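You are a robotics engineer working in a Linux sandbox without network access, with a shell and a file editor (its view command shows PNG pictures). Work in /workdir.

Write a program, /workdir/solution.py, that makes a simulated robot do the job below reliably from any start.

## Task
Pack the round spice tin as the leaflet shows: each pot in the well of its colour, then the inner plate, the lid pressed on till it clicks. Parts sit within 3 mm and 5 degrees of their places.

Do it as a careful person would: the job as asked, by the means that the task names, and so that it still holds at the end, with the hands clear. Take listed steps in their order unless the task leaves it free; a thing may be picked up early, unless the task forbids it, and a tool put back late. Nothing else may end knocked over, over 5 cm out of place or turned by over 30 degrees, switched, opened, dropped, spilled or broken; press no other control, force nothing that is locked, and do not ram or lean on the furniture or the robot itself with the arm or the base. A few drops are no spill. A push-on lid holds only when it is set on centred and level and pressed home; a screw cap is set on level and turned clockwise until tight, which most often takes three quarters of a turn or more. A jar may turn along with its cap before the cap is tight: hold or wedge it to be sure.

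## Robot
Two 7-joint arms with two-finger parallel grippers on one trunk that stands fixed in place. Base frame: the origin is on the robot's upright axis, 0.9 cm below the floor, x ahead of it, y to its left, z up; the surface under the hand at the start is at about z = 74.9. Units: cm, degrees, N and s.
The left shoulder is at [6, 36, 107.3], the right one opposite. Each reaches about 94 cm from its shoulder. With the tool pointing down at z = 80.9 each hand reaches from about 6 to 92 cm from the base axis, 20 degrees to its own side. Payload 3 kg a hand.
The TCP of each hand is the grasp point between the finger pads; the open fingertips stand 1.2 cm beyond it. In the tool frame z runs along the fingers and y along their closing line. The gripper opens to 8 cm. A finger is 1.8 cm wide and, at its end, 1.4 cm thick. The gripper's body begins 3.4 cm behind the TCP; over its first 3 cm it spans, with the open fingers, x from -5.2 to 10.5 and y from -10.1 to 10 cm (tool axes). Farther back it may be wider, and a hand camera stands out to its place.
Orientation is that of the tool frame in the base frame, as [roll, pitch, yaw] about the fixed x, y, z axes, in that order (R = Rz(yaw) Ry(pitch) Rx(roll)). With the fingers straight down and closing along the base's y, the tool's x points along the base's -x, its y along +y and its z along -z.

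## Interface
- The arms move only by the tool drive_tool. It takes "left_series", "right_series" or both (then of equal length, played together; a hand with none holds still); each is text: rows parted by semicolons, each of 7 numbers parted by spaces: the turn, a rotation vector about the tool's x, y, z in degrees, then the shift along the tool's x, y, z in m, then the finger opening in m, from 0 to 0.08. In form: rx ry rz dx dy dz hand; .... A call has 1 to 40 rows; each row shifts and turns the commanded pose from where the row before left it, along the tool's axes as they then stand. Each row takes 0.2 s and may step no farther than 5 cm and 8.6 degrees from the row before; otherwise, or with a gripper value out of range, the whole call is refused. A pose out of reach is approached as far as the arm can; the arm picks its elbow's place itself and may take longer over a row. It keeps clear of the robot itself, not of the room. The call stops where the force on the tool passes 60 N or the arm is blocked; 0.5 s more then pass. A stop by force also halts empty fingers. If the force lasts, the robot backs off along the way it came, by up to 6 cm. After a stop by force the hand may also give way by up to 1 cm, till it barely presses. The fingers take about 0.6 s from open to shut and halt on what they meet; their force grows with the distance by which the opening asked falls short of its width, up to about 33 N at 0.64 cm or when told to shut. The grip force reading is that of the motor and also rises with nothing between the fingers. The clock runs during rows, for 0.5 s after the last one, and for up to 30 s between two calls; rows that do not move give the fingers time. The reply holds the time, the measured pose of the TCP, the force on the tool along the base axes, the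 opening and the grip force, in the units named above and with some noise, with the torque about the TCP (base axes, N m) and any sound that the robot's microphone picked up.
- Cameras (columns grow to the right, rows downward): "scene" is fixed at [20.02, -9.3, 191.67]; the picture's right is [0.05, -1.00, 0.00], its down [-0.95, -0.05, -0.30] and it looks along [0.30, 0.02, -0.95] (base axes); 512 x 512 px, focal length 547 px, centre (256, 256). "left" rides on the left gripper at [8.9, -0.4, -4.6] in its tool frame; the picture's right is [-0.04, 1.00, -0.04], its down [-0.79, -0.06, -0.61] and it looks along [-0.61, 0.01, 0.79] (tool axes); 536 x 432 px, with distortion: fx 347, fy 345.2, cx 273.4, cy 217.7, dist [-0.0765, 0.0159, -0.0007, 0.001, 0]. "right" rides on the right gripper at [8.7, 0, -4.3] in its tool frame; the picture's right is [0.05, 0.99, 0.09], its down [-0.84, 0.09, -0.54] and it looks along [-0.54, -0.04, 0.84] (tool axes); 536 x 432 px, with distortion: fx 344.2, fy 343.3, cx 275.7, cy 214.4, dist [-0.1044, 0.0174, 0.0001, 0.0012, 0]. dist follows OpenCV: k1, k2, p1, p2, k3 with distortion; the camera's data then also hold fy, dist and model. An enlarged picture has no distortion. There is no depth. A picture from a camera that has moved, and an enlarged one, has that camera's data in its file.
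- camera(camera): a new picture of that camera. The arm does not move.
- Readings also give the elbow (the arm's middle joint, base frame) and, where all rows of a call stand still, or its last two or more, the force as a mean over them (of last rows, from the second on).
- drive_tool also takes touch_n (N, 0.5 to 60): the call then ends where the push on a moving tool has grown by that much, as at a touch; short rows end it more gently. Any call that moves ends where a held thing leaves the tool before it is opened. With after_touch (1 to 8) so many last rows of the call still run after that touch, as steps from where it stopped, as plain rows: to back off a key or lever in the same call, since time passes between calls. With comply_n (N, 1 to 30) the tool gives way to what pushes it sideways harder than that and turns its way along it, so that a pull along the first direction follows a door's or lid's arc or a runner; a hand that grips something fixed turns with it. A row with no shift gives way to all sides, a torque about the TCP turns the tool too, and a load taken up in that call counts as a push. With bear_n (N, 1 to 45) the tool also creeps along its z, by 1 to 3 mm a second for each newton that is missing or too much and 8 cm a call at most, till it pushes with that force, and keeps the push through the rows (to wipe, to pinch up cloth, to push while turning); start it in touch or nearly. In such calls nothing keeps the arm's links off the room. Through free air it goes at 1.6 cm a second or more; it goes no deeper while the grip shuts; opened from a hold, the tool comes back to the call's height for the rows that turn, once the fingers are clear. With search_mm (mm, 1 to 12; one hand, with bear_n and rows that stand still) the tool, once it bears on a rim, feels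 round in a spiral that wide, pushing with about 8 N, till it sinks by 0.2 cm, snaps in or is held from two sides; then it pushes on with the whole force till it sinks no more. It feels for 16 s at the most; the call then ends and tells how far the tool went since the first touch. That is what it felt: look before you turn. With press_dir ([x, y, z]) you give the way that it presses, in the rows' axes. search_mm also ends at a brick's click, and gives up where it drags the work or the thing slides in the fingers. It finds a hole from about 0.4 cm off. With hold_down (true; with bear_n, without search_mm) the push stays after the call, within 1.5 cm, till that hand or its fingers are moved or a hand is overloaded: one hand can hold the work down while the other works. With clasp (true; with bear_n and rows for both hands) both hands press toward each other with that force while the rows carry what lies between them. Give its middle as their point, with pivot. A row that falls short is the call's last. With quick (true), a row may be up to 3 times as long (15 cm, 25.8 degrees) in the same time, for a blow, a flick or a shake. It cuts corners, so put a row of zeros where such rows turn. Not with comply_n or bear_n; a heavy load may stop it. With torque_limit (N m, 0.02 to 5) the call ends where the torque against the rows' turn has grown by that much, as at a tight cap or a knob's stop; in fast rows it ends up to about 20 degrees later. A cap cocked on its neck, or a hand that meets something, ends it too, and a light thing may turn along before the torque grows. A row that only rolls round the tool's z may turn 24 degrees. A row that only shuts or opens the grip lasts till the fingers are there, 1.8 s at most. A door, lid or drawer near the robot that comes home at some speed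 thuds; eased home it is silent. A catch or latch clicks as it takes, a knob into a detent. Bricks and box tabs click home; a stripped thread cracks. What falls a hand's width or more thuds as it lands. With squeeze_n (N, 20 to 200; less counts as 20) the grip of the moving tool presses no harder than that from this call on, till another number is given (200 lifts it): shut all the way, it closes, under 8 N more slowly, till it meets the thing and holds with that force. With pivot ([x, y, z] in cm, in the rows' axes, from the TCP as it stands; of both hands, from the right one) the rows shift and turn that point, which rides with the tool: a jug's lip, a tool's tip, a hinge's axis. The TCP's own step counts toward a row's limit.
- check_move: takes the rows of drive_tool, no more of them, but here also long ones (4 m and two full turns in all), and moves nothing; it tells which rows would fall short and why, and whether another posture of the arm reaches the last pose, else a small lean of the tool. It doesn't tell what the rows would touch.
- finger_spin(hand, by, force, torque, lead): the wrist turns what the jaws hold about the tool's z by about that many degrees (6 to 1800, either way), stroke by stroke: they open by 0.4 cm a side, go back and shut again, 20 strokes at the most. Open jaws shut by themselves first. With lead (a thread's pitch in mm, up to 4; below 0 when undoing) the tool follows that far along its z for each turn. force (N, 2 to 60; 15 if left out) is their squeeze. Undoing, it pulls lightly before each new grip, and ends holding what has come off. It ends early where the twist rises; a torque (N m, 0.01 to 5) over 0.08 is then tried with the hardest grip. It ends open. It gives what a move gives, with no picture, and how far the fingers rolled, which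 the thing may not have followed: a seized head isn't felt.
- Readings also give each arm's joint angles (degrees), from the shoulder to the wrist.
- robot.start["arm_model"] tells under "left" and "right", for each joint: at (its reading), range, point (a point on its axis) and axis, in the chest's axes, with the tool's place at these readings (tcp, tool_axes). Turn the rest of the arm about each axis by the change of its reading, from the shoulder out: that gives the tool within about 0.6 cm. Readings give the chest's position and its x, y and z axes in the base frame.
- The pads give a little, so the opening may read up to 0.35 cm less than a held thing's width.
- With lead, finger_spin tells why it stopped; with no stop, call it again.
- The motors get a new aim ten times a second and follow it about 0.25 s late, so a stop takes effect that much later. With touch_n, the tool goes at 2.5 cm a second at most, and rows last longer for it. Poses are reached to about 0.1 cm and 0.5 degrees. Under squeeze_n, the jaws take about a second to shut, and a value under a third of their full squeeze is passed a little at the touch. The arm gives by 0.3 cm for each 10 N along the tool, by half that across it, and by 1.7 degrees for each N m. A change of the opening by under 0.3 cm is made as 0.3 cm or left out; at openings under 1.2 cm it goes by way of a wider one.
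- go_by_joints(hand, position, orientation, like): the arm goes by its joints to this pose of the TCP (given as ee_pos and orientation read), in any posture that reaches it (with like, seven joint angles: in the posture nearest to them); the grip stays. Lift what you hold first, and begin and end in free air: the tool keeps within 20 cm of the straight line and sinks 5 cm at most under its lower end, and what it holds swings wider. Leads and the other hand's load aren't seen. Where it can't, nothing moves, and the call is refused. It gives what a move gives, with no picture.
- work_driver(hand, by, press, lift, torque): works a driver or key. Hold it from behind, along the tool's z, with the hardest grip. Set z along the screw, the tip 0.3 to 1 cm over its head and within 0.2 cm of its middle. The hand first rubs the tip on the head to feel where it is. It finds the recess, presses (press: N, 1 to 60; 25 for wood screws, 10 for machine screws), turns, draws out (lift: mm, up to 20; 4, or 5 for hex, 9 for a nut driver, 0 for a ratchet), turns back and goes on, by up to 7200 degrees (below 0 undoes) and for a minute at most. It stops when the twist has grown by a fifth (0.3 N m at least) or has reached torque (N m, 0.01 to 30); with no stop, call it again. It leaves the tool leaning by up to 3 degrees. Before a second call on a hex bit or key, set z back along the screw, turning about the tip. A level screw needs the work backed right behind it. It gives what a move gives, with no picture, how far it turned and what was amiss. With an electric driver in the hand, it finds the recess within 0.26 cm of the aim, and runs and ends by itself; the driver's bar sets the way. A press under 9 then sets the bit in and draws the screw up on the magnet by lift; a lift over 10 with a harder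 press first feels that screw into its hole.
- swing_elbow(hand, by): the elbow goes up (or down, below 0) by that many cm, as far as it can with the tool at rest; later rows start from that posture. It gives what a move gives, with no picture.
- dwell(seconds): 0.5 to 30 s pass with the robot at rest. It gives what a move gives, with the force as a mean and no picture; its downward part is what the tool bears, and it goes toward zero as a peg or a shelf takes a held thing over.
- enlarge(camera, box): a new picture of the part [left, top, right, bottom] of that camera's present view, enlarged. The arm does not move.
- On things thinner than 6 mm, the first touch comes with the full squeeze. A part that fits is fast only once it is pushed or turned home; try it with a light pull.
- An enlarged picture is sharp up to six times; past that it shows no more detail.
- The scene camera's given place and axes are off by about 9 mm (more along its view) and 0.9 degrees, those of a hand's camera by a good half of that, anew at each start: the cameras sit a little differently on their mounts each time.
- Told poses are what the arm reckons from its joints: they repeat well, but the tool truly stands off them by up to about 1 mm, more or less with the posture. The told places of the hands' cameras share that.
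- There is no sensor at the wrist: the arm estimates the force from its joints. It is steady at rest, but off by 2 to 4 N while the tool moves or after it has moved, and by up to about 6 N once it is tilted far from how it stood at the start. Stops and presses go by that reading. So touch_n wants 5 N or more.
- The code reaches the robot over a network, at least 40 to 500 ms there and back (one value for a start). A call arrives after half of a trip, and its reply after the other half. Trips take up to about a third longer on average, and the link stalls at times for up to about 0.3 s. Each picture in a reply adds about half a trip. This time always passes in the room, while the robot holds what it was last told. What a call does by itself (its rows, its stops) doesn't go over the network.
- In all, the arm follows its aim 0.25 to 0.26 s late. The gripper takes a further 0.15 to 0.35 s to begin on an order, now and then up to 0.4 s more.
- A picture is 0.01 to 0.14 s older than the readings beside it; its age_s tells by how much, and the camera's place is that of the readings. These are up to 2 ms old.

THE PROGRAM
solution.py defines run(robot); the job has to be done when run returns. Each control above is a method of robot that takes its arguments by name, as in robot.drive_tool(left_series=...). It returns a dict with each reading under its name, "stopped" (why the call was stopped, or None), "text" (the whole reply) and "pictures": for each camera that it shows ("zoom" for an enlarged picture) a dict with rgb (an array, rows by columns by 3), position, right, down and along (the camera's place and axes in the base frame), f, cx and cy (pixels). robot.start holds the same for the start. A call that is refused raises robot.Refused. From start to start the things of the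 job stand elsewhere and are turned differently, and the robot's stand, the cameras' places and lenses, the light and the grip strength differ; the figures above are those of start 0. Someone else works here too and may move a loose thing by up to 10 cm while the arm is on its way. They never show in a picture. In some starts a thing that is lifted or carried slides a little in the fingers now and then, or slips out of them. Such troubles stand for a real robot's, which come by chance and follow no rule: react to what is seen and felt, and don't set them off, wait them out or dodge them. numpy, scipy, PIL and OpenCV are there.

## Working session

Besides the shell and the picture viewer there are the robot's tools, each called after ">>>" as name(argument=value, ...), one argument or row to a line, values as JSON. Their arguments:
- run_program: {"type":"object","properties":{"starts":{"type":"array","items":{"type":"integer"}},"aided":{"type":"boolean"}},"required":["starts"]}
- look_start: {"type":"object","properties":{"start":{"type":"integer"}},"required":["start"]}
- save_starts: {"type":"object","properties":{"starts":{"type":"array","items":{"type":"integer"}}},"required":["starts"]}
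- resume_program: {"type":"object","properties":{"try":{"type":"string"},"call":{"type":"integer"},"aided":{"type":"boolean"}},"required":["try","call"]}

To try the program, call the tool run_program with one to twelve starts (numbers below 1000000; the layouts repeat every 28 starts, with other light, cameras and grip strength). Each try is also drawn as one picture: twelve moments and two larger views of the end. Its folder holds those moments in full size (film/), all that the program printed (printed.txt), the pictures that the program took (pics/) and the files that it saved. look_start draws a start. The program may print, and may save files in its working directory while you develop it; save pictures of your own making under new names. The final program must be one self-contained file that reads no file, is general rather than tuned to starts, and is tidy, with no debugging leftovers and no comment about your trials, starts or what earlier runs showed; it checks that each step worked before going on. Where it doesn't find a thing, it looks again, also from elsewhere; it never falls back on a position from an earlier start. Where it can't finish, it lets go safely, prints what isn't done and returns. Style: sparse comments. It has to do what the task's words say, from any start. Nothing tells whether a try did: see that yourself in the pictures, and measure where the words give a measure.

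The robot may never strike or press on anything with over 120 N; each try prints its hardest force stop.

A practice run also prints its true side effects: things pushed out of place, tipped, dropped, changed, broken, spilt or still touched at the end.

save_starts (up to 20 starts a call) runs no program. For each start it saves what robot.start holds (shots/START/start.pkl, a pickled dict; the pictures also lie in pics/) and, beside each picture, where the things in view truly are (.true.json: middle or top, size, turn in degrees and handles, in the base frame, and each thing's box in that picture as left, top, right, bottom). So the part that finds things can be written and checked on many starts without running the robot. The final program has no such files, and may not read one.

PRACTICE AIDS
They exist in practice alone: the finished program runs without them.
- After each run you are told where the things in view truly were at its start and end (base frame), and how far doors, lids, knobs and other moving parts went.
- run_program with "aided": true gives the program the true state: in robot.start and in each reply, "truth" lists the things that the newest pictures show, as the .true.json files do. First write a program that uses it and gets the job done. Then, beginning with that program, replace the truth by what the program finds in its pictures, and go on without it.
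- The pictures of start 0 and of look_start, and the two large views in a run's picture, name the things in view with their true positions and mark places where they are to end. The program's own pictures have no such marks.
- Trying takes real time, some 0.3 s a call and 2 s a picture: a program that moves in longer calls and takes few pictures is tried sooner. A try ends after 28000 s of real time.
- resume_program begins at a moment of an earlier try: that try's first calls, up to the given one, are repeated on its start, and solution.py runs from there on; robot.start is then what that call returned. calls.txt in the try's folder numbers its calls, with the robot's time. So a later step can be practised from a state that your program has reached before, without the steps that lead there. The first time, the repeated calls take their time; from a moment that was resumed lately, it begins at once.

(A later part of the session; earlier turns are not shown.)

```bash
cd /workdir && cat src/e_job.py | head -420
```

```text
class Scout:
    """Finds things by moving the hands' cameras about."""

    # x, y (to the hand's own side), height, yaw (outward) and lean of the hand.
    ROUND = ((40, 32, 52, 0, 12), (45, 32, 54, 35, 22), (64, 32, 50, 20, 18),
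             (62, 22, 50, -30, 15), (58, 5, 48, 10, 20), (42, 6, 52, -30, 30))

    def __init__(self, world, planner):
        self.world, self.planner, self.arms = world, planner, planner.arms

    def look_round(self, twist=0):
        views = []
        for arm, (x, y, height, yaw, lean) in itertools.product(self.arms, self.ROUND):
            pos = np.array([x, y * arm.side, self.world.table + height])
            arm.jaws = 8.0
            self.planner.send(arm, Pose(pos, pointing(*np.radians([yaw * arm.side + twist, lean]))))
            views.append(arm.look())
        return views

    def look_at(self, point, offsets, arms=None):
        """A picture of the point from about one of these offsets, as a list that is empty if none can be had."""
        options = [(np.inf,)]
        for arm in arms or self.arms:
            poses, bias = [], []
            for offset, yaw, lean in itertools.product(offsets, span(3, 0.3), (-0.25, 0, 0.25, 0.5)):
                axes = pointing(yaw, lean)
                squint = norm(axes @ arm.gaze + unit(offset))
                if squint < 0.3:
                    wanted = Pose(point + offset - axes @ arm.eye, axes)
                    poses.append(arm.chain.drawn_in(wanted, 1.5))
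                    bias.append(8 * squint + 0.4 * norm(poses[-1].pos - wanted.pos)
                                + 0.02 * norm(wanted.pos - arm.pose.pos))
            cost, k = self.planner.best(arm, poses, bias)
            if cost < 10:
                options.append((cost, arm, poses[k]))
        cost, *choice = min(options, key=lambda option: option[0])
        DEBUG(" look", point, cost)
        if not choice:
            return []
        self.planner.send(*choice)
        return [choice[0].look()]

    def survey(self):
        """Finds the parts and the leaflet, and maps the rest; gives the pots' order."""
        world, views = self.world, []
        for twist in (0, 25, -25):
            views += self.look_round(twist)
            missing = world.find_parts(views)
            leaflet = Ground(views, world.table).find_leaflet(world.things)
            if leaflet and not missing:
                break
        else:
            raise Trouble(f"not found: {', '.join(missing) or 'leaflet'}")
        self.map_room(views, leaflet)
        self.study_tin()
        return self.read_leaflet(leaflet)

    def map_room(self, views, leaflet):
        """Maps the other things, with a closer look at those that stand near a part."""
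        world, visited = self.world, []
        while True:
            room = world.room = Room(Ground(views, world.table), world.things, leaflet)
            near = np.min([part.gap(room.cells + UP) + part.radius / 2 for part in world.things], axis=0) < 17
            spots = [patch.mean(0) for patch in room.patches((room.clutter > 0) & near, 3)]
            spots = [spot for spot in spots if all(norm(spot - old) > 10 for old in visited)]
            if not spots or len(visited) == 4:
                return
            visited.append(spots[0])
            for side in (-1, 1):
                views = views + self.look_at(spots[0] + 8 * UP, [np.array([2, 14 * side, 42])])

    def study_tin(self):
        world, views = self.world, []
        tin = world.parts["tin"]
        for arm, angle in itertools.product(self.arms, (0.9, -0.5, -1.9)):
            gaze = heading(bearing(tin.pos - arm.chain.shoulder) + angle * arm.side)
            views += self.look_at(tin.place(4 * UP), [24 * UP - 12 * gaze], [arm])
        if not any(world.track_tin(view, 11) for view in views[::-1]):
            self.find_tin()
        world.calibrate(views, world.things, (0.4,))
        world.calibrate(views, world.things, (0, 0), keep=True)
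        world.wells = name_wells(views, world.parts["tin"])
        DEBUG("tin", len(views), world.table, world.scale, ERR(world.parts["tin"]))

    def read_leaflet(self, leaflet):
        for aside in (0, 15, -15):
            offset = 28 * UP - 36 * leaflet.back + aside * leaflet.across
            for view in self.look_at(leaflet.place([0.15, 0.7]), [offset]):
                order, sure = leaflet.fitted([view], self.world.things, (4, 2)).order(view, self.world.wells)
                DEBUG("order", order, sure)
                if sure:
                    return order
        raise Trouble("the leaflet can't be read")

    def find_tin(self, holder=None):
        """Looks for the tin, with the other hand if one holds a part over it; gives the view."""
        tin = self.world.parts["tin"]
        arms, held = ([self.planner.other(holder)], holder.held) if holder else (self.arms, None)
        for out, up in ((34, 20), (40, 32), (30, 40)) if holder else ((12, 32), (20, 40), (30, 45)):
            for view in self.look_at(tin.place(TIN.top * UP), out * around(12) + up * UP, arms):
                if self.world.track_tin(view, 0.5, held) or self.world.track_tin(view, 11, held):
                    return view
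        raise Trouble("the tin can't be found")

    def likely_places(self, name):
        """Where the part was last, the tin, and then wherever something unexplained covers the table."""
        world = self.world
        yield world.parts[name].pos
        yield world.parts["tin"].pos
        ground, room = Ground(self.look_round(), world.table), world.room
        covered = (ground.chart.read(ground.bare.astype(np.uint8), room.cells) == 0) & (room.space > 0)
        covered &= np.min([part.gap(room.cells + UP) for part in world.others(name)], axis=0) > 1
        for patch in room.patches(ndimage.binary_opening(covered), 8)[:4]:
            yield patch.mean(0)

    def search(self, name):
        world = self.world
        self.find_tin()
        for place in self.likely_places(name):
            point, views = at_height(place, world.table + 4), []
            for offset in 11 * around(3) + (26 if name in COLOURS else 34) * UP:
                views += self.look_at(point, [offset]) or self.look_at(point, [offset + 16 * UP])
            found = len(views) > 1 and PoseSearch(views, world.parts[name], world.table, world.others(name)).find(place)
            if found:
                if found.tilt < (8 if name in COLOURS else 2) and abs(found.pos[2] - world.table) < 0.3:
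                    found = found.moved(at_height(found.place(found.shape.top * UP), world.table), np.zeros(3))
                world.parts[name] = found
                world.lost.remove(name)
                return
        raise Trouble(f"the {title(name)} can't be found")


class Grip(namedtuple("Grip", "pose lean width cost twist", defaults=[0.0])):
    """A way to hold a part. lean lies between the fingers and the part's axis; twist swings the elbow aside."""

    @property
    def by_knob(self):
        return self.width < 4

    @property
    def opening(self):
        return self.width + (1.8 if self.by_knob else 1.2)


def standing_lean(lean, width):
    """The hand's lean with which a part held so is best put down, and a cost for the tilt that is left."""
    nearest = np.clip(lean, np.radians(-40 if width < 4 else -22), np.radians(55))
    if abs(nearest - lean) < 0.5:
        return nearest, 15 * abs(nearest - lean)
    sideways = lean - np.sign(lean) * np.pi / 2
    return (sideways, 40.0) if abs(lean) > 1.2 and -0.36 < sideways < 0.8 else (nearest, np.inf)


def possible_grips(part, ahead):
    """Grips by the knob, and by the body for a pot that has tipped."""
    shape, scale = part.shape, part.scale
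    # The fingertips stay off the face, and the palm will stay above the tin's rim.
    gap = max(0.35, (TIN.top - shape.seat - shape.face) * scale - FINGERTIP - PALM + 0.35)
    frame = turn(unit(np.cross(UP, part.axis)) * np.radians(part.tilt))
    yaws = (bearing(part.axis) if part.tilt > 5 else ahead) + np.radians(np.arange(0, 360, 15))
    for lean in np.radians([0, -8, 8, -15, 15, -25, 25, -33, 35, -40, 45, -48, 55, 70, 80,
                            -90, 90, -100, 105, -110, 120, 135]):
        if shape != POT and not -0.15 < lean < 0.8:
            continue
        drop = FINGERTIP * abs(np.cos(lean)) + 0.9 * abs(np.sin(lean))
        holds = [(shape.face * scale + gap + drop, shape.knob, 0.45)] if abs(lean) < 1.6 else []
        if shape == POT and part.tilt > 25:
            holds.append((2.0 * scale, shape.radius, 0.9))
        for (level, radius, shallow), yaw in itertools.product(holds, yaws):
            axes, width = frame @ pointing(yaw, lean), 2 * radius * scale
            cost = standing_lean(lean, width)[1] + 4 * (1 + axes[2, 2])
            for short in (0, 1) if axes[2, 2] < -0.55 and cost < np.inf else ():
                pose = Pose(part.pos + level * part.axis - short * shallow * axes[:, 2], axes)
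                yield Grip(pose, lean, width, cost + 4 * short)


def snags(poses, opening, parts, table):
    """For each pose, the least distance of the open hand from the parts and the table."""
    half = opening / 2
    boxes = [((-0.9, 0.9), np.sort(side * np.array([half, half + thick])), reach)
             for side in (-1, 1) for thick, reach in ((1.4, (-1, FINGERTIP)), (2.4, (-PALM, -1.5)))]
    boxes += [((-3.2, 3.2), (-10.1, 10.1), (-10, -PALM)), ((-5.2, 11.3), (-3, 3), (-10, -PALM))]
    boxes = np.array(boxes)
    corners = np.vstack([lattice(*(np.linspace(*ends, 3) for ends in box)).reshape(-1, 3) for box in boxes])
    pos, axes = np.array([pose.pos for pose in poses]), np.array([pose.axes for pose in poses])
    corners = pos[:, None] + corners @ axes.swapaxes(1, 2)
    gaps = [corners[..., 2].min(1) - table]
    for part in parts:
        if part.gap(pos).min() < 14:
            gaps.append(part.gap(corners, True).min(1))
            rims = (part.rims() - pos[:, None]) @ axes
            for box in boxes:
                beyond = abs(rims - box.mean(1)) - (box[:, 1] - box[:, 0]) / 2
                gaps.append(beyond.max(-1).min(1))
    return np.min(gaps, axis=0)


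def placing(load, pos, yaw, lean=None):
    """The pose, at this yaw, that sets the load down at pos: upright, unless the hand's lean is given."""
    axes = pointing(yaw, lean_of(load) if lean is None else lean)
    held = Pose(np.zeros(3), axes).carry(load)
    return Pose(pos - at_height(held.pos, held.bottom), axes)


def lean_of(load):
    return np.arctan2(load.axis[0], -load.axis[2])


class Job:
    ATTEMPTS = 10

    def __init__(self, robot):
        self.world, readings = World(), dict(robot.start)
        self.arms = [Arm(robot, name, readings, self.world.cameras[name]) for name in SIDES]
        self.planner = Planner(self.world, self.arms)
        self.scout = Scout(self.world, self.planner)
        self.failed_grips = []

    def pack(self):
        order = self.scout.survey() + ["plate", "lid"]
        attempts = dict.fromkeys(order, 0)
        while name := next((name for name in order if name not in self.world.packed), None):
            attempts[name] += 1
            if attempts[name] > self.ATTEMPTS:
                raise Trouble(f"the {title(name)} won't go in")
            try:
                for lost in sorted(self.world.lost):
                    self.free_hands()
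                    self.scout.search(lost)
                self.advance(name)
            except Trouble as trouble:
                print(f"{title(name)}: {trouble}; looking again")
                DEBUG("TROUBLE", name, trouble)
                self.world.lost.add(name)

    def advance(self, name):
        """Takes the part to its seat, or to where the next grip can."""
        world = self.world
        if name != "lid" and world.is_seated(world.parts[name]):
            world.pack(name)
            return
        arm, grip, direct = self.choose_grip(world.parts[name])
        if direct and name not in COLOURS:
            self.check_contents(arm, name)
            if world.lost:
                return
        self.pick(arm, name, grip)
        if direct:
            self.insert(arm)
        else:
            self.set_down(arm)

    def seat_pose(self, arm, load):
        """The cost and the pose with which this arm would seat a part that it holds so."""
        seat, tin = self.world.seat(load.name), self.world.parts["tin"]
        yaws = bearing(seat.pos - tin.pos) + np.radians(np.arange(0, 360, 15))
        poses = [placing(load, seat.pos, yaw) for yaw in yaws]
        # Beside the tin's wall the fingers have to open along it.
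        across = abs(np.sin(yaws - yaws[0])) * (norm((seat.pos - tin.pos)[:2]) > 1)
        cost, k = self.planner.best(arm, poses, np.where(across > 0.75, 30, across), close=True)
        return cost + 3 * max(arm.chain.excess(poses[k]) + 2, 0), poses[k]

    def seat_poses(self, part):
        load = part.moved((part.shape.face * part.scale + FINGERTIP + 0.4) * UP, [0, np.pi, 0])
        return {arm: self.seat_pose(arm, load) for arm in self.arms}

    def grip_costs(self, arm, part, grips):
        """Costs for grips that are awkward, snag, leave the part out of sight or are like those that failed."""
        world, poses = self.world, [grip.pose for grip in grips]
        pos, axes = (np.array(column) for column in zip(*poses))
        costs = 300 * np.maximum(0.2 - snags(poses, grips[0].opening, world.things, world.table), 0)
        costs += [grip.cost for grip in grips] + 0.01 * norm(pos - arm.pose.pos)
        costs += np.maximum(arm.chain.excess(Pose(pos, axes)) + 1.5, 0)
        for other in world.others(part.name):
            costs += 8 * other.hides(pos + axes @ (arm.eye - 3 * UP), part.place(part.shape.top / 2 * UP))
        for old in self.failed_grips:
            costs += 60 * np.maximum(1 - norm(norm(axes - old.axes)), 0) * (norm(pos - old.pos) < 2)
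        return costs

    def choose_grip(self, part):
        """The arm, its grip, and whether it can seat the part with that grip."""
        seating, options = {arm: cost for arm, (cost, _) in self.seat_poses(part).items()}, []
        relay = min(seating.values()) + 12
        for arm, by_knob in itertools.product(self.arms, (True, False)):
            grips = [grip for grip in possible_grips(part, bearing(part.pos - arm.chain.shoulder))
                     if grip.by_knob == by_knob and arm.chain.excess(grip.pose) <= 0]
            if not grips:
                continue
            direct = [grip.by_knob and grip.lean == 0 and seating[arm] <= relay for grip in grips]
            bias = self.grip_costs(arm, part, grips) + np.where(direct, seating[arm], relay)
            for twist in (0.0, 0.45, -0.45):
                cost, k = self.planner.best(arm, [grip.pose for grip in grips], bias + 25 * abs(twist), True, twist)
                options.append((cost, arm, grips[k]._replace(twist=twist), direct[k]))
                if cost < bias.min() + 15:
                    break
        cost, *choice = min(options, key=lambda option: option[0], default=[np.inf])
        if cost == np.inf:
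            raise Trouble("it is out of reach")
        DEBUG("grasp", part.name, cost, choice[0].name, np.degrees(choice[0].chain.yaw(choice[1].pose)), np.degrees(choice[1].lean), choice[1].width, choice[1].cost, choice[1].twist, choice[2])
        return choice

    def check_contents(self, arm, name):
        """Before they are covered: measures the tin from where this hand will work, and checks the pots."""
        world = self.world
        self.planner.send(arm, arm.chain.drawn_in(self.seat_poses(world.parts[name])[arm][1].shifted(12 * UP)))
        view = arm.look()
        tin, cover = world.parts["tin"], world.parts[name]
        if not world.track_tin(view, 0.8):
            self.scout.find_tin()
        elif name == "plate" and norm((cover.pos - tin.pos)[:2]) > tin.radius + cover.radius:
            world.lost |= {pot for pot in COLOURS if not world.shows_seated(view, pot)}
            world.packed -= world.lost

    def pick(self, arm, name, grip):
        world, first = self.world, self.world.parts[name]

        def aim(back):
            return grip.pose.shifted(world.parts[name].pos - first.pos - back * grip.pose.axes[:, 2])

        arm.jaws, arm.clicked = grip.opening, False
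        self.failed_grips.append(grip.pose)
        back = 5 + first.radius
        while world.parts["tin"].gap(aim(back).pos) < 4:
            back += 1
        self.planner.send(arm, arm.chain.drawn_in(aim(back), 0))
        if grip.twist:
            arm.take_posture(arm.pose, arm.chain.twisted(arm.joints[None], grip.twist)[0][0])
        world.track(arm.look(), name, 1.0)
        if world.parts["tin"].gap(aim(0).pos) > 8:
            arm.go(aim(1.4 + grip.width))
        elif arm.feel(aim(1.4 + grip.width), 0.5):
            raise Trouble("the hand met something")
        world.track(arm.look(), name, 0.5)
        if arm.feel(aim(0), 0.35):
            if norm(arm.pose.pos - aim(0).pos) > 0.6:
                raise Trouble("the hand met something")
            arm.go(arm.pose.shifted(0.15 * UP))
        arm.set_jaws(0.0)
        if not -0.55 < arm.reading("opening") - grip.width < 0.3:
            raise Trouble("the fingers missed it")
        self.failed_grips.pop()
        load = arm.pose.inverse().carry(world.parts[name])
        arm.load = load.moved(load.pos * [1, 0, 1], [0, np.pi - lean_of(load), 0])
        self.lift_out(arm)

    def lift_out(self, arm):
        """Lifts the load off what it stands on, and out of the tin clear of its ledge."""
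        held, tin = arm.held, self.world.parts["tin"]
        off = at_height(held.place(held.shape.top / 2 * UP) - tin.pos, 0)
        if norm(off) > tin.radius:
            arm.go(arm.pose.shifted(2.5 * UP), 0.8)
            return
        rise = max(tin.place(TIN.top * UP)[2] + 1.8 - held.bottom, 1.0)
        inward = -unit(off) * max(norm(off) - 6.1 * tin.scale, 0) * (held.shape == POT)
        start = arm.pose
        arm.drive(spaced([start, start.shifted(inward + min(rise, 1.6) * UP), start.shifted(inward + rise * UP)], 0.5),
                  touch_n=12)

    @staticmethod
    def measure_load(arm, view, knocked):
        """Measures how far the part has slid in the fingers, and after a knock how it has turned."""
        axes, swings = arm.pose.axes, np.radians(span(14, 1)) if knocked else [0]
        trials = [match(view, trial.moved(trial.pos - 0.3 * UP), 0.1 * knocked, rise=0.7)
                  for trial in (arm.held.swung(angle * axes[:, 1]) for angle in swings)]
        guess = max(trials, key=lambda trial: trial[1])[0]
        held, share = refine([view], guess, [0.03 * knocked, 0.05, 0.2, 0, 0.02 * knocked, 0], frame=axes)
        DEBUG(" load", share, arm.load.pos, arm.pose.inverse().carry(held).pos, held.tilt, ERR(held))
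        if share > 0.4:
            arm.load = arm.pose.inverse().carry(held)

    def sight(self, arm, knocked):
        """Measures the load against the tin under it. A plate or lid hides both from its own hand's camera."""
        world, tin = self.world, self.world.parts["tin"]
        if arm.load.shape == POT:
            view = arm.look()
            self.measure_load(arm, view, knocked)
            if world.track_tin(view, 0.8, arm.held):
                return
        view = self.scout.find_tin(arm)
        offset = world.parts["tin"].pos - tin.pos
        if norm(offset) > (2 if knocked else 0.6):
            raise Trouble("the tin has been moved")
        if not knocked:
            # So small an offset lies between the two arms' reckonings, and holds for the load too.
            arm.load = arm.load.moved(arm.load.pos + offset @ arm.pose.axes)
        if arm.load.shape != POT:
            self.measure_load(arm, view, knocked)

    @staticmethod
    def lower(arm, goal, contact):
        """Lowers the load to its goal, slowly from the height of contact on."""
        if arm.feel(goal.shifted((contact + 0.6) * UP), 0.45):
            return
        if norm((arm.pose.pos - goal.pos)[:2]) > 0.04 and arm.feel(goal.shifted((contact + 0.4) * UP), 0.1):
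            return
        arm.feel(goal.shifted(-1.2 * UP), 0.14)

    def release(self, arm, rise):
        """Lets go, and draws the fingers back along their own line."""
        self.world.parts[arm.load.name] = arm.held
        arm.drive([arm.pose.shifted(0.1 * UP)])
        arm.load = None
        arm.set_jaws(min(arm.reading("opening") + 1.0, 8.0))
        arm.go(arm.pose.shifted(-rise * arm.pose.axes[:, 2]), 1.5)

    def insert(self, arm):
        world, name, shape = self.world, arm.load.name, arm.load.shape
        hover = ((TIN.top - shape.seat) * world.scale + 1.8) * UP
        contact = ((WELL_TOP if shape == POT else TIN.top) - shape.seat) * world.scale
        self.planner.travel(arm, self.seat_pose(arm, arm.load)[1].shifted(hover))
        nudge = np.zeros(3)
        for attempt in range(4):
            self.sight(arm, attempt > 0)
            # An edge that caught has tipped the part toward where there is room.
            if attempt and arm.held.tilt > 2:
                nudge += 0.12 * unit(at_height(arm.held.axis, 0))
            elif attempt:
                nudge += 0.12 * attempt * (-1) ** attempt * arm.pose.axes[:, 1]
```

```bash
cd /workdir && sed -n '420,530p' src/e_job.py; cat src/c_world.py; cat build.py tmp/devtail.py tmp/inj.py tmp/cfg.py tmp/lib.py
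```

```text
                nudge += 0.12 * attempt * (-1) ** attempt * arm.pose.axes[:, 1]
            goal = placing(arm.load, world.seat(name).pos + nudge, arm.chain.yaw(arm.pose))
            DEBUG(BUMP(goal, attempt))
            arm.go(goal.shifted(hover - 0.8 * UP), 0.5)
            self.lower(arm, goal, contact)
            DEBUG(" left", arm.pose.pos[2] - goal.pos[2])
            if arm.pose.pos[2] > goal.pos[2] + 0.5:
                arm.drive([arm.pose] * 5, bear_n=8, search_mm=3)
                DEBUG(" searched", arm.pose.pos - goal.pos)
            if arm.pose.pos[2] < goal.pos[2] + 0.5 and (shape != LID or self.press(arm)) or arm.clicked:
                break
            arm.go(Pose(goal.pos + hover, arm.pose.axes), 0.5)
        else:
            raise Trouble("it doesn't go down")
        if shape == LID:
            world.pack(name)
        self.release(arm, 10 if shape == POT else 14)
        view = arm.look()
        if shape != LID:
            world.track_tin(view, 0.8)
        if not world.shows_seated(view, name):
            raise Trouble("it doesn't sit right")
        world.pack(name)

    @staticmethod
    def press(arm):
        """Presses harder step by step until the lid clicks, then takes the load off; True if it clicked."""
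        for _ in range(16):
            force = arm.reading("force")
            if arm.clicked or force[2] > 48:
                break
            # Giving way sideways keeps the push upright.
            arm.drive(spaced([arm.pose, arm.pose.shifted(at_height(0.008 * force, -0.25 if force[2] < 40 else -0.12))],
                             0.1))
        for _ in range(4):
            force = arm.reading("force")
            if force[2] > 5:
                arm.drive(spaced([arm.pose, arm.pose.shifted([0.005, 0.005, 0.04] * force)], 0.2))
        return arm.clicked

    def set_down(self, arm):
        """Puts the load on a free spot within reach of the arm that is to seat it."""
        world, part = self.world, arm.held
        seating = self.seat_poses(part)
        finisher = min(seating, key=lambda other: seating[other][0])
        spots, others = world.room.cells[::2, ::2].reshape(-1, 3), world.others(part.name)
        space = np.min([world.room.space[::2, ::2].ravel()] + [p.gap(spots + UP) for p in others], axis=0) - part.radius
        costs = 0.06 * norm(spots - part.pos) + 0.04 * norm(spots - world.seat(part.name).pos)
        costs += np.maximum(7 - space, 0) + 0.5 * np.maximum(15 - world.room.gap(spots + 8 * UP), 0)
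        for chain in (arm.chain, finisher.chain):
            costs += np.maximum(abs(norm((spots - chain.shoulder)[:, :2]) - 60) - 14, 0)
        costs[(space < 1.5) | (finisher.chain.excess(Pose(spots + 3 * UP, pointing(0.0))) > -1.5)] = np.inf
        lean, _ = standing_lean(lean_of(arm.load), arm.reading("opening"))
        chosen, turns = np.argsort(costs)[:120:4], span(3, 0.5)
        poses = [placing(arm.load, spot, yaw, lean) for spot in spots[chosen] for yaw in turns]
        gaps = snags(poses, arm.reading("opening") + 1, others, -np.inf)
        cost, k = self.planner.best(arm, poses, np.repeat(costs[chosen], len(turns)) + 20 * np.maximum(1.5 - gaps, 0),
                                    close=True)
        DEBUG(" relay", cost, poses[k].pos, np.degrees(lean))
        if cost == np.inf:
            raise Trouble("there is no free spot to put it on")
        self.planner.travel(arm, poses[k].shifted(2.5 * UP))
        self.lower(arm, poses[k], 0.4)
        self.release(arm, 7)
        part = world.parts[part.name]
        if part.tilt < 5:
            world.parts[part.name] = part.moved(at_height(part.pos, world.table), np.zeros(3))
        else:
            world.lost.add(part.name)

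    def free_hands(self):
        """Puts down what is still held and brings the hands up."""
        for arm in self.arms:
            if arm.holding:
                with contextlib.suppress(Trouble):
                    self.lift_out(arm)
                    self.set_down(arm)
            if arm.holding:
                with contextlib.suppress(Trouble):
                    arm.feel(arm.pose.shifted((self.world.table - 0.5 - arm.held.bottom) * UP), 0.25)
            if arm.load:
                self.world.parts[arm.load.name] = arm.held
                arm.load = None
            if arm.jaws == 0:
                arm.set_jaws(min(arm.reading("opening") + 1.5, 8.0))
            if arm.pose.pos[2] < self.world.table + 16:
                top = arm.chain.drawn_in(Pose(at_height(arm.pose.pos, self.world.table + 16), arm.pose.axes))
                arm.drive(spaced([arm.pose, top], 2.0))

    def withdraw(self):
        self.free_hands()
        for arm in sorted(self.arms, key=lambda arm: -arm.pose.pos[2]):
            self.planner.park(arm)


def title(name):
    return f"{name} pot" if name in COLOURS else name


def run(robot):
    job = Job(robot)
    for step in (job.pack, job.withdraw):
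        try:
            step()
        except (Trouble, robot.Refused) as trouble:
            print(f"Stopped: {trouble}.")
    undone = [title(name) for name in (*COLOURS, "plate", "lid") if name not in job.world.packed]
    print(f"Not packed: {', '.join(undone)}." if undone else "The tin is packed and its lid has clicked.")


class World:
    """What is known about the table and the things on it."""

    def __init__(self):
        self.cameras = {name: Camera() for name in SIDES}
        self.table, self.scale = 74.0, 1.0
        self.parts, self.wells, self.sightings = {}, {}, []
        self.room, self.packed, self.lost = None, set(), set()

    @property
    def things(self):
        return list(self.parts.values())

    def locate_discs(self, seen):
        """Rough places of the large parts and rough mounts, from (view, part) pairs."""
        self.scale = np.median([part.scale for _, part in seen])
        seen = [(view, part) for view, part in seen if abs(part.scale / self.scale - 1) < 0.06]
        sightings = []
        for name in {part.name for _, part in seen}:
            group = [(view, part) for view, part in seen if part.name == name]
            places = np.array([part.pos for _, part in group])
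            close = norm(places[:, None] - places) < 3.5
            members = close[close.sum(1).argmax()]
            part = self.parts[name] = group[0][1].moved(places[members].mean(0))
            out = around(8)
            local = part.shape.radius * out + part.shape.top * UP
            for view, apparent in itertools.compress(group, members):
                points = apparent.place(local)
                sightings.append((view, part, local, view.project(points), view.normals(points, np.cross(UP, out))))
        self.table, self.scale = adjust(sightings, self.table, self.scale, 0.25, 25)

    def calibrate(self, views, parts, reaches, wells=True, keep=False):
        """Improves all estimates with the edges of these parts in these views."""
        for reach in reaches:
            fresh = []
            for view, part in itertools.product(views, parts):
                apparent = match(view, part, reach, self.things, wells=wells)[0] if reach else part
                *found, sought = trace(view, apparent, 2.5 if reach else 1.5, self.things, wells)
                if len(found[0]) > max(25, 0.55 * sought):
                    fresh.append((view, part, *found))
            self.table, self.scale = adjust(self.sightings + fresh, self.table, self.scale, 0.08 + reach / 8)
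        for part in self.things:
            part.scale = self.scale
            if abs(part.pos[2] - self.table) < 0.4:
                part.pos[2] = self.table
        if keep:
            self.sightings += fresh

    def balance_colours(self, views):
        lid = self.parts["lid"]
        for camera in self.cameras.values():
            greys = [face_colour(view, lid.place(LID.top * UP), lid.radius) for view in views if view.camera is camera]
            greys = [grey.mean() / grey for grey in greys if grey is not None]
            if greys:
                camera.gain = np.clip(camera.gain * np.median(greys, axis=0), 0.8, 1.25)

    def find_parts(self, views):
        """Finds all parts afresh; gives the names of those that are missing."""
        self.parts, self.sightings = {}, []
        for view in views:
            view.mask_fingers(1.0)
        seen = [(view, part) for view in views for part in find_discs(view, self.table)]
        if seen:
            self.locate_discs(seen)
        if len(self.parts) == 3:
            for view in views:
                view.mask_fingers()
            self.calibrate(views, self.things, (1.0, 0.5), wells=False)
            self.balance_colours(views)
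            self.parts["tin"] = turn_of_wells(views, self.parts["tin"])
            self.calibrate(views, self.things, (0.4,))
            self.parts.update(find_pots(views, self.table, self.scale, self.things, Chart(0.25)))
            self.calibrate(views, self.things, (0, 0), keep=True)
        return [title(name) for name in ("tin", "plate", "lid", *COLOURS) if name not in self.parts]

    def others(self, name):
        return [part for part in self.things if part.name != name]

    def seat(self, name):
        """The part as it is to sit in the tin."""
        part = self.parts[name]
        return part.moved(self.parts["tin"].place(WELLS[self.wells.get(name, 0)] + part.shape.seat * UP), np.zeros(3))

    def is_seated(self, part):
        off = part.pos - self.seat(part.name).pos
        aside, tilt = (0.6, 5) if part.shape == POT else (0.9, 2)
        return norm(off[:2]) < aside and abs(off[2]) < 0.4 and part.tilt < tilt

    def shows_seated(self, view, name):
        found = match(view, self.seat(name), 0.9)[0] if name == "lid" else self.seat(name)
        found, share = refine([view], found, [0.1, 0.1, 0, 0, 0, 0], self.things, reaches=(5, 2.5))
        found, share = refine([view], found, [0.05, 0.05, 0.05, 0.005, 0.005, 0], self.things, reaches=(2.5, 1.5))
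        DEBUG(" placed", name, share, found.pos - self.seat(name).pos, found.tilt, ERR(found))
        return share > (0.45 if name in COLOURS else 0.6) and self.is_seated(found)

    def track(self, view, name, slack):
        """Updates the part's place from a close view."""
        guess, score = match(view, self.parts[name], slack, self.things)
        found, share = refine([view], guess, [0.5, 0.5, 0, 0, 0, 0], self.things)
        DEBUG(" see", name, score, share, found.pos - self.parts[name].pos, ERR(found))
        if score + share < 0.8:
            raise Trouble("it isn't where it was")
        self.parts[name] = found

    def pack(self, name):
        self.packed.add(name)
        self.parts[name] = self.seat(name)

    def track_tin(self, view, slack, held=None):
        """Updates the place of the tin and of what is in it; False if the view doesn't show it near there."""
        tin = self.parts["tin"]
        others = [held, *self.others(held.name)] if held else self.things
        guess, score = match(view, tin, slack, others, wells=slack < 2)
        if norm(guess.pos - tin.pos) > 0.8:
            others = [held] if held else []
            guess = turn_of_wells([view], guess, others)
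        found, share = refine([view], guess, [0.5, 0.5, 0, 0, 0, 0.03], others)
        DEBUG(" tin", score, share, found.pos - tin.pos, ERR(found))
        if score < 0.55 or share < 0.35:
            return False
        self.parts["tin"] = found
        self.parts.update({name: self.seat(name) for name in self.packed})
        return True
import glob,sys,re
s=''.join(open(f).read() for f in sorted(glob.glob('/workdir/src/*.py')))
if 'final' in sys.argv:
    s=''.join(l for l in s.splitlines(True) if not l.lstrip().startswith('DEBUG('))
else:
    s+=open('/workdir/tmp/devtail.py').read()
    for a in sys.argv[1:]:s+=open(a).read()
compile(s,'solution.py','exec');open('/workdir/solution.py','w').write(s);print(len(s.splitlines()),'lines')


import pickle as _pk, time as _time, traceback as _tb
_LOG, _REC, _TRUTH = [], [], {}
_NAMES={'red':'chilli pot','pink':'rock salt pot','yellow':'turmeric pot','green':'fennel pot','brown':'ajwain pot','white':'salt pot','black':'mustard pot','tin':'round spice tin','lid':'spice tin lid','plate':'brass inner plate'}
def _fmt(a):
    if isinstance(a,(np.ndarray,np.floating,float)):
        a=np.asarray(a,float)
        return '%.2f'%a if a.ndim==0 else '['+' '.join('%.2f'%v for v in a.ravel())+']'
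    return str(a)
def DEBUG(*a):
    if isinstance(a[0],str):_LOG.append('%3d '%len(_REC)+' '.join(_fmt(v) for v in a if v is not None and not (isinstance(v,(str,list)) and not v)))
def HEARD(r):
    return [l for l in r['text'].split('\n') if l and not l.startswith(('left','right','chest','time','stopped','truth'))]
def ERR(p):
    t=_TRUTH.get(_NAMES[p.name])
    if t is None:return None
    c=p.place(p.shape.height/2*UP)
    return 'err'+_fmt(c-t['centre'])+' tilt %s'%t.get('tilt')
class _Proxy:
    def __init__(s,robot):
        s._r=robot;s.start=robot.start;s.Refused=robot.Refused
    def __getattr__(s,n):
        def call(**kw):
            r=getattr(s._r,n)(**kw);_REC.append((n,kw,r))
            if n=='camera':_TRUTH.clear()
            for t in r.get('truth') or []:_TRUTH[t['name']]=t
            return r
        return call
_run=run
def run(robot):
    t0=_time.time();c0=_time.process_time()
    try:_run(_Proxy(robot))
    except Exception:
        _LOG.append(_tb.format_exc());print(_tb.format_exc()[-600:])
    finally:
        _LOG.append('real %.0f cpu %.0f calls %d pics %d'%(_time.time()-t0,_time.process_time()-c0,len(_REC),sum(r[0]=='camera' for r in _REC)))
        open('log.txt','w').write('\n'.join(_LOG)+'\n')
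        _pk.dump((robot.start,_REC),open('rec.pkl','wb'))
def BUMP(goal,attempt):return 0


# injected slips near the tin
_rng=np.random.default_rng(int(_time.time()*1000)%2**31)
_todo=set(_rng.choice(list(COLOURS),NPOT,replace=False))|set(DISCS)
_travel=Planner.travel
def _t(self,arm,goal):
    tin=self.world.parts.get('tin')
    if arm.load and arm.load.name in _todo and norm((goal.pos-tin.pos)[:2])<8:
        _todo.remove(arm.load.name);path=self.route(arm,goal)
        ks=[k for k,p in enumerate(path) if norm((p.pos-tin.pos)[:2])<ZONE+arm.load.radius]
        k=int(_rng.choice(ks));DEBUG('INJECT',arm.load.name,path[k].pos-tin.pos)
        arm.drive(path[:k+1]);load,arm.load=arm.load,None
        arm.jaws=float(arm.reading('opening'))+.6;arm.drive([arm.pose]*2);arm.load=load;arm.set_jaws(0.)
    _travel(self,arm,goal)
Planner.travel=_t

NPOT,DISCS,ZONE=2,[],9
import sys,glob,pickle,time,os
os.environ['OMP_NUM_THREADS']='1';os.environ['OPENBLAS_NUM_THREADS']='1'
sys.path[:0]=['/workdir/tmp']
from grid import grid
LOG=[]
def DEBUG(*a):LOG.append(a)
def ERR(p):return None
def HEARD(r):return None
for f in sorted(glob.glob('/workdir/src/*.py')):exec(compile(open(f).read(),f,'exec'))
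np.set_printoptions(precision=2,suppress=True,linewidth=170)
NAMES={'red':'chilli pot','pink':'rock salt pot','yellow':'turmeric pot','green':'fennel pot','brown':'ajwain pot','white':'salt pot','black':'mustard pot','tin':'round spice tin','lid':'spice tin lid','plate':'brass inner plate'}
def mk(pic,W,h,r):
    v=View(pic,W.cameras[h],(np.array(r[h+'_ee_pos']),Rotation.from_euler('xyz',r[h+'_orientation'],degrees=True).as_matrix(),r[h+'_opening']));v.hand=h;return v
def load(s):
    "truth at the start, views (the first 12 are the look round), world"
    W=World();V=[]
    if s.startswith('005'):
        D=pickle.load(open(f'/workdir/runs/{s}/survey.pkl','rb'))
        return D['T'],[mk(d['pic'],W,d['hand'],d['read']) for d in D['V'] if d['tag']=='survey'],W
    st,rec=pickle.load(open(f'/workdir/runs/{s}/rec.pkl','rb'));acc=dict(st);T={}
    for k,(n,kw,r) in enumerate(rec):
        acc={**acc,**r}
        for t in r.get('truth') or []:T.setdefault(t['name'],t)
        if n=='camera':v=mk(r['pictures'][kw['camera']],W,kw['camera'],acc);v.call=k+1;v.truth={t['name']:t for t in r.get('truth') or []};V.append(v)
    return T,V[2:],W
RUNS=[a for a in sys.argv[1:] if 'start' in a]
```

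```bash
cd /workdir && cat src/d_motion.py
```

```text
class Pose(namedtuple("Pose", "pos axes")):
    """The TCP's place and the tool's axes, as columns."""

    def shifted(self, by):
        return Pose(self.pos + by, self.axes)

    def carry(self, part):
        """From the tool's frame to the base frame."""
        return part.moved(self.pos + self.axes @ part.pos, turn_vector(self.axes @ turn(part.spin)))

    def inverse(self):
        return Pose(-self.pos @ self.axes, self.axes.T)


def pointing(yaw, lean=0.0):
    """Fingers down, the camera looking toward yaw; a positive lean lowers its gaze."""
    return turn(yaw * UP) @ np.diag([-1.0, 1.0, -1.0]) @ turn([0, lean, 0])


def turning(start, end, shares, swing=0.0):
    """The axes on the way from start to end; swing is the part of the turn that goes about the vertical."""
    rest = turn_vector(turn(-swing * UP) @ end @ start.T)
    shares = np.asarray(shares)[:, None]
    return (Rotation.from_rotvec(shares * swing * UP) * Rotation.from_rotvec(shares * rest)).as_matrix() @ start


def spaced(poses, step):
    """Evenly spaced poses along a chain of poses, none farther from the last than a row may go."""
    places = np.array([pose.pos for pose in poses])
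    turns = Rotation.from_matrix([pose.axes for pose in poses])
    lengths = np.maximum(norm(np.diff(places, axis=0)) / step, (turns[1:] * turns[:-1].inv()).magnitude() / 0.14)
    marks = np.r_[0, np.cumsum(lengths + 1e-6)]
    stops = np.linspace(0, marks[-1], int(marks[-1]) + 2)[1:]
    places = np.transpose([np.interp(stops, marks, column) for column in places.T])
    return [Pose(*pose) for pose in zip(places, Slerp(marks, turns)(stops).as_matrix())]


class Chain:
    """An arm's kinematics, for many postures at once."""

    # Balls: x, y, z in the tool's frame, and radius.
    WRIST = np.array([[0, 0, -21, 5.5], [0, 0, -12, 5], [0, -6, -13, 3.5], [0, 6, -13, 3.5]])
    HAND = np.array([[0, y, -6.6, 3.3] for y in (-7, -3.5, 0, 3.5, 7)] + [[8.5, y, -6.2, 2.8] for y in (-2, 2)]
                    + [[0, y, -0.6, 1.8] for y in (-3, 3)] + [[-3, 0, -5.6, 2.2]])
    # Balls: distance from the wrist, offset toward the robot's middle, and radius.
    FOREARM = np.array([[35, 0, 6], [26, 0, 6], [18, 3, 5], [9, 6, 4.5], [0, 7, 5], [0, 0, 5.5]])
    # Balls: offset along the hinge, and radius.
    ELBOW = np.array([[-4.5, 7], [4.5, 7]])
    # The share of the hand's shift that each ball of the elbow and forearm takes part in.
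    YIELD = np.r_[0.45, 0.45, 1 - FOREARM[:, 0] / 65]
    LEAST_BEND = np.radians(37)

    def __init__(self, start, name):
        model, chest, axes = start["arm_model"][name], start["chest position"], np.array(start["chest axes"])
        self.side, self.zero = SIDES[name], np.radians(model["at"])
        self.low, self.high = np.radians(np.array(model["range"]) + [5, -5]).T
        self.points, self.hinges = chest + model["point"] @ axes, unit(model["axis"] @ axes)
        self.tool = Pose(chest + model["tcp"] @ axes, (model["tool_axes"] @ axes).T)
        self.shoulder = self.points[0]
        wrist = (self.points[5] - self.tool.pos) @ self.tool.axes
        self.wrist_back, self.wrist_aside = -wrist[2], norm(wrist[:2])
        bent = np.where(np.arange(7) == 3, self.LEAST_BEND, self.zero)
        self.length = norm(self.frames(bent[None])[1][0, 5] - self.shoulder)
        self.mid_roll = np.sign(self.hinges[6, 2]) * (self.low[6] + self.high[6]) / 2

    def frames(self, joints):
        axes, shift = np.tile(np.eye(3), (len(joints), 1, 1)), 0
        points, hinges = [], []
        for angle, point, hinge in zip((joints - self.zero).T, self.points, self.hinges):
            points.append(axes @ point + shift)
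            hinges.append(axes @ hinge)
            axes = axes @ Rotation.from_rotvec(angle[:, None] * hinge).as_matrix()
            shift = points[-1] - axes @ point
        return Pose(axes @ self.tool.pos + shift, axes @ self.tool.axes), np.stack(points, 1), np.stack(hinges, 1)

    def excess(self, pose):
        """By how much the pose, or each of an array of poses, lies beyond the arm's reach."""
        inward = ((self.shoulder - pose.pos)[..., None, :] @ pose.axes)[..., 0, :] + [0, 0, self.wrist_back]
        return np.hypot(norm(inward[..., :2]) - self.wrist_aside, inward[..., 2]) - self.length

    def drawn_in(self, pose, spare=1.0):
        for _ in range(2):
            inward = unit((self.shoulder - pose.pos) * [1, 1, 0])
            pose = pose.shifted(np.maximum(self.excess(pose) + spare, 0)[..., None] * inward)
        return pose

    def yaw(self, pose):
        """The hand's yaw, counted so that it changes smoothly over the wrist's range."""
        middle = bearing(pose.pos - self.shoulder) + self.mid_roll
        return middle + wrap(bearing(pose.axes[:, 1]) - np.pi / 2 - middle)

    def sweep(self, start, end, shares):
        return turning(start.axes, end.axes, shares, self.yaw(end) - self.yaw(start))

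    def follow(self, joints, paths, locked=()):
        """The joints along each of an array of paths, and how far the arm falls behind at each step."""
        joints, trail, misses = np.broadcast_to(joints, (len(paths.pos), 7)), [], []
        for pos, axes in zip(paths.pos.swapaxes(0, 1), paths.axes.swapaxes(0, 1)):
            for _ in range(3):
                tool, points, hinges = self.frames(joints)
                skew = turn_vector(axes @ tool.axes.swapaxes(1, 2))
                error = np.hstack([pos - tool.pos, 30 * skew])
                rates = np.dstack([np.cross(hinges, tool.pos[:, None] - points), 30 * hinges])
                rates[:, locked] = 0
                change = rates @ np.linalg.solve(rates.swapaxes(1, 2) @ rates + np.eye(6), error[..., None])
                joints = np.clip(joints + change[..., 0], self.low, self.high)
            trail.append(joints)
            misses.append(norm(error))
        return np.stack(trail, 1), np.stack(misses, 1)

    def twisted(self, joints, twist):
        """These postures with the upper arm turned to the given angle and the hand at rest, and their misses."""
        tool = self.frames(joints)[0]
        for angles in np.linspace(joints[:, 2], twist, 7)[1:]:
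            joints = np.c_[joints[:, :2], angles, joints[:, 3:]]
            trails, misses = self.follow(joints, Pose(tool.pos[:, None], tool.axes[:, None]), locked=[2])
            joints = trails[:, 0]
        return joints, misses[:, 0]

    def strain(self, joints):
        """A cost for postures near the joints' ends, and for a straight or twisted wrist."""
        slack = np.minimum(joints - self.low, self.high - joints)[..., 2:].min(-1)
        return (80 * np.maximum(0.45 - slack, 0) ** 2 + 30 * np.maximum(0.4 - joints[..., 5], 0)
                + 6 * np.maximum(abs(joints[..., 4]) - 0.9, 0))

    def balls(self, joints, load=None):
        """Middles and radii of balls round the elbow, forearm, wrist, hand and load, in that order."""
        tool, points, hinges = self.frames(joints)
        riding = np.vstack([self.WRIST, self.HAND])
        if load is not None:
            size = max(load.shape.top / 2, 0.6)
            ring = load.place((load.shape.radius - 0.7 * size) * around(6 if load.shape == POT else 20) + size * UP)
            riding = np.vstack([riding, np.c_[ring, np.full(len(ring), size * load.scale)]])
        wrist, elbow = points[:, 5], points[:, 3]
        back = hinges[:, 4] * np.sign(((elbow - wrist) * hinges[:, 4]).sum(1))[:, None]
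        forearm = wrist[:, None] + self.FOREARM[:, :2] @ np.stack([back, -self.side * hinges[:, 5]], 1)
        housing = elbow[:, None] + self.ELBOW[:, :1] * hinges[:, None, 3]
        middles = tool.pos[:, None] + riding[:, :3] @ tool.axes.swapaxes(1, 2)
        return np.hstack([housing, forearm, middles]), np.r_[self.ELBOW[:, 1], self.FOREARM[:, 2], riding[:, 3]]


class Arm:
    """One arm's readings and moves. load is the held part, in the tool's frame."""

    def __init__(self, robot, name, readings, camera):
        self.robot, self.name, self.readings, self.camera = robot, name, readings, camera
        self.chain, self.side = Chain(robot.start, name), SIDES[name]
        self.jaws, self.load, self.clicked = 8.0, None, False
        view, tool = self.look(), self.pose
        self.eye, self.gaze = (view.eye - tool.pos) @ tool.axes, view.told_axes[2] @ tool.axes

    def reading(self, what):
        return np.array(self.readings[f"{self.name}_{what}"], float)

    @property
    def pose(self):
        return Pose(self.reading("ee_pos"), Rotation.from_euler("xyz", self.reading("orientation"), True).as_matrix())

    @property
    def joints(self):
        return np.radians(self.reading("joint angles"))

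    @property
    def held(self):
        return self.pose.carry(self.load)

    @property
    def holding(self):
        return self.load is not None and self.reading("opening") > 0.6

    def look(self):
        self.readings.update(self.robot.camera(camera=self.name))
        return View(self.readings["pictures"][self.name], self.camera, (*self.pose, self.reading("opening")))

    def drive(self, path, **options):
        """Goes through these poses, a row each; gives the reason if it was stopped."""
        rows = [" ".join(f"{value:.6f}" for value in (*np.degrees(turn_vector(last.axes.T @ pose.axes)),
                                                      *(pose.pos - last.pos) @ last.axes / 100, self.jaws / 100))
                for last, pose in zip([self.pose] + path, path)]
        for k in range(0, len(rows), 40):
            options[f"{self.name}_series"] = "; ".join(rows[k:k + 40])
            reply = self.robot.drive_tool(**options)
            self.readings.update(reply)
            DEBUG("  drive", self.name, len(rows), self.pose.pos, self.pose.pos - path[-1].pos, self.reading("force"), self.reading("opening"), reply["stopped"], HEARD(reply))
            self.clicked |= bool(re.search("heard:.*(snap|click)", reply["text"]))
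            if self.load and not self.holding:
                raise Trouble("it slipped out of the fingers")
            if reply["stopped"]:
                return reply["stopped"]
        return None

    def move(self, path):
        """Goes along a path that should be free, and comes to rest."""
        stop = self.drive(path + path[-1:])
        if stop or norm(self.pose.pos - path[-1].pos) > 1.5:
            raise Trouble(f"the {self.name} arm stopped short")

    def go(self, pose, step=2.0):
        self.move(spaced([self.pose, self.chain.drawn_in(pose, -0.1)], step))

    def feel(self, pose, step):
        """Goes toward the pose; True if it touched something on the way."""
        return bool(self.drive(spaced([self.pose, pose], step), touch_n=6))

    def set_jaws(self, opening):
        self.jaws = opening
        self.drive([self.pose] * 3)

    def take_posture(self, pose, joints):
        """Goes to the pose in the posture nearest to these joint angles."""
        angles = Rotation.from_matrix(pose.axes).as_euler("xyz", True)
        try:
            self.readings.update(self.robot.go_by_joints(hand=self.name, position=pose.pos.tolist(),
                                                         orientation=angles.tolist(), like=np.degrees(joints).tolist()))
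        except self.robot.Refused as refusal:
            raise Trouble(f"the {self.name} arm can't change its posture") from refusal
        DEBUG("  posture", self.name, self.reading("joint angles"), self.readings["stopped"])


class Planner:
    """Picks poses and ways that keep the arms in reach and off the things on the table."""

    SHARES = np.linspace(0, 1, 28)

    def __init__(self, world, arms):
        self.world, self.arms = world, arms
        self.rests = {arm: Pose(np.array([45, 34 * arm.side, world.table + 54]), pointing(0.0)) for arm in arms}
        self.resting = {arm: self.postures(arm, [self.rests[arm]])[0][0] for arm in arms}

    def other(self, arm):
        return next(other for other in self.arms if other is not arm)

    def postures(self, arm, poses, twist=0.0):
        """The joints at each pose, after a twist of the upper arm there, and whether the arm gets there."""
        start = arm.pose
        paths = Pose(np.array([start.pos + self.SHARES[:, None] * (pose.pos - start.pos) for pose in poses]),
                     np.array([arm.chain.sweep(start, pose, self.SHARES) for pose in poses]))
        trails, misses = arm.chain.follow(arm.joints, arm.chain.drawn_in(paths, 1 - self.SHARES ** 4))
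        joints, short = arm.chain.twisted(trails[:, -1], twist) if twist else (trails[:, -1], misses[:, -1])
        return joints, (short < 0.5) & (misses.max(1) < 3)

    def crowding(self, arm, middles, radii, other_joints, close=False):
        """How far the arm's balls cut into the margins round things; close lets the hand near the parts."""
        world = self.world
        cuts = 4 - (world.room.gap(middles) if world.room else middles[..., 2] - world.table - Ground.TALLEST)
        low = middles[..., 2] - radii < world.table + 14
        if close:
            low[..., len(Chain.YIELD) + len(Chain.WRIST):] = False
        points = middles[low]
        gaps = [part.gap(points) for part in world.others(arm.load and arm.load.name)]
        cuts[low] = np.maximum(cuts[low], 1.2 - np.min(gaps, axis=0, initial=99))
        others, sizes = self.other(arm).chain.balls(other_joints[None], self.other(arm).load)
        near = ((middles > others[0].min(0) - 16) & (middles < others[0].max(0) + 16)).all(-1)
        cuts[near] = np.maximum(cuts[near], 5 - (cdist(middles[near], others[0]) - sizes).min(1))
        cuts = np.maximum(cuts + radii, 0)
        return (cuts ** 2 * np.clip(cuts - 1, 1, 3)).sum(-1)

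    def best(self, arm, poses, bias=0.0, close=False, twist=0.0):
        """The cost and the number of the best of these poses; the cost is infinite if none is in reach."""
        chain, other, costs = arm.chain, self.other(arm), np.full(len(poses), np.inf)
        near = [k for k, pose in enumerate(poses) if chain.excess(pose) <= 0]
        if not near:
            return np.inf, 0
        joints, reached = self.postures(arm, [poses[k] for k in near], twist)
        crowding = self.crowding(arm, *chain.balls(joints, arm.load),
                                 other.joints if other.load else self.resting[other], close)
        effort = chain.strain(joints) + 0.2 * abs(joints - arm.joints)[:, 6]
        costs[near] = np.where(reached, crowding + effort, np.inf)
        costs += bias
        return costs.min(), costs.argmin()

    def curves(self, start, goal):
        """Ways from start to goal: the straight one, and others that swing out or come in from a side."""
        aside = np.cross(UP, unit(at_height(goal - start, 0)))
        t = self.SHARES[:, None]
        return np.array([start + t * (goal - start) + 3 * t * (1 - t) * ((1 - t) * out * aside + t * entry)
                         for out in (0, -28, 28) for entry in (0 * UP, *16 * around(4), *40 * around(8))])

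    def route(self, arm, goal):
        """The cheapest clear path; a load is kept low, over the table and off other things."""
        chain, world, start = arm.chain, self.world, arm.pose
        curves, axes = self.curves(start.pos, goal.pos), chain.sweep(start, goal, self.SHARES)
        spare = np.minimum(1.5, 8 * np.minimum(self.SHARES, 1 - self.SHARES)) - 0.1
        paths = chain.drawn_in(Pose(curves, np.broadcast_to(axes, curves.shape + (3,))), spare)
        trails, misses = chain.follow(arm.joints, paths)
        balls, radii = chain.balls(trails.reshape(-1, 7), arm.load)

        # Stations: curve, step along it, level.
        ends = start.pos[2], goal.pos[2]
        levels = min(ends) + np.array([2, 4, 6, 8, 11, 14, 18, 22, 26, 31, 36])
        levels = np.unique(np.r_[ends, levels[levels < world.table + 52]])
        places = curves[:, :, None] * [1, 1, 0] + levels[:, None] * UP
        stations = chain.drawn_in(Pose(places, axes[:, None]), spare[:, None]).pos
        follows = np.r_[Chain.YIELD, np.ones(len(radii) - len(Chain.YIELD))][:, None]
        middles = balls.reshape(*curves.shape[:2], 1, -1, 3) + follows * (stations - paths.pos[:, :, None])[..., None, :]
        tolls = 5 * self.crowding(arm, middles, radii, self.other(arm).joints) + 0.1 * norm(stations - places)
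        rates = np.broadcast_to(0.03 - 0.0002 * (levels - world.table), tolls.shape)
        if arm.load:
            below = curves + axes @ arm.load.pos
            risky = world.room.chart.read(world.room.space, below) < arm.load.radius + 2
            for part in world.others(arm.load.name):
                risky |= norm((below - part.pos)[..., :2]) < part.radius + arm.load.radius + 1
            rates = 0.03 + 0.008 * (levels - levels[0]) + 0.4 * risky[..., None]

        first, last = np.searchsorted(levels, ends)
        totals, choices = cheapest_levels(tolls, rates, norm(np.diff(curves[..., :2], axis=1)), levels, first)
        totals = totals[:, last] + (20 * np.maximum(misses - 0.5, 0) + 0.5 * chain.strain(trails))[:, 1:].sum(1)
        best = totals.argmin()
        marks = []
        for step in reversed(range(len(self.SHARES))):
            marks += [(step, last), (step, choices[step][best, last])]
            last = marks[-1][1]
        DEBUG(" route", arm.name, best, totals[best], max(tolls[best][m] for m in marks) / 5, levels[max(m[1] for m in marks)] - world.table)
        path = [start]
        for level, run in itertools.groupby(reversed(marks), key=lambda mark: mark[1]):
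            leg = [Pose(stations[best, step, level], axes[step]) for step, _ in run]
            for piece in ([path[-1], leg[0]], leg):
                if norm(piece[-1].pos - piece[0].pos) > 0.2 or len(piece) > 2:
                    path += spaced([path[-1], *piece[1:]], 3.5 if arm.load else 4.5) + piece[-1:]
        return path[1:]

    def travel(self, arm, goal):
        arm.move(self.route(arm, goal))

    def park(self, arm):
        rest, pose = self.rests[arm], arm.pose
        # Drawn back by rows, a twisted arm would swing its elbow out sideways.
        if abs(arm.joints[2]) > 0.25:
            rise = self.world.table + Ground.TALLEST + 7 - pose.pos[2]
            if rise > 0:
                self.travel(arm, arm.chain.drawn_in(Pose(pose.pos + rise * UP, pointing(arm.chain.yaw(pose))), 2))
            with contextlib.suppress(Trouble):
                arm.take_posture(rest, self.resting[arm] * [0, 1, 0, 1, 0, 1, 0])
        if norm(arm.pose.pos - rest.pos) > 3:
            self.travel(arm, rest)

    def send(self, arm, goal):
        """Brings an empty hand to the goal, with the other arm out of the way unless that holds a part."""
        if not self.other(arm).load:
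            self.park(self.other(arm))
        if abs(arm.joints[2]) > 0.55:
            self.park(arm)
        self.travel(arm, goal)


def cheapest_levels(tolls, rates, strides, levels, first):
    """Along each curve, the least cost of ending on each level, and at each step the level to come from.

    tolls are paid at each station passed, and rates for each cm.
    """
    totals, choices = np.where(np.arange(len(levels)) == first, 0, np.inf), []
    for step in range(tolls.shape[1]):
        toll, rate = tolls[:, step], rates[:, step]
        climb = np.cumsum(toll + rate * np.diff(levels, prepend=levels[0]), axis=1) - toll / 2
        change = abs(climb[:, :, None] - climb[:, None]) + (toll[:, :, None] + toll[:, None]) / 2
        options = totals[..., None] + change + 0.1 * (1 - np.eye(len(levels)))
        choices.append(options.argmin(1))
        totals = options.min(1) + (rate * strides[:, step, None] if step < strides.shape[1] else 0)
    return totals, choices
```

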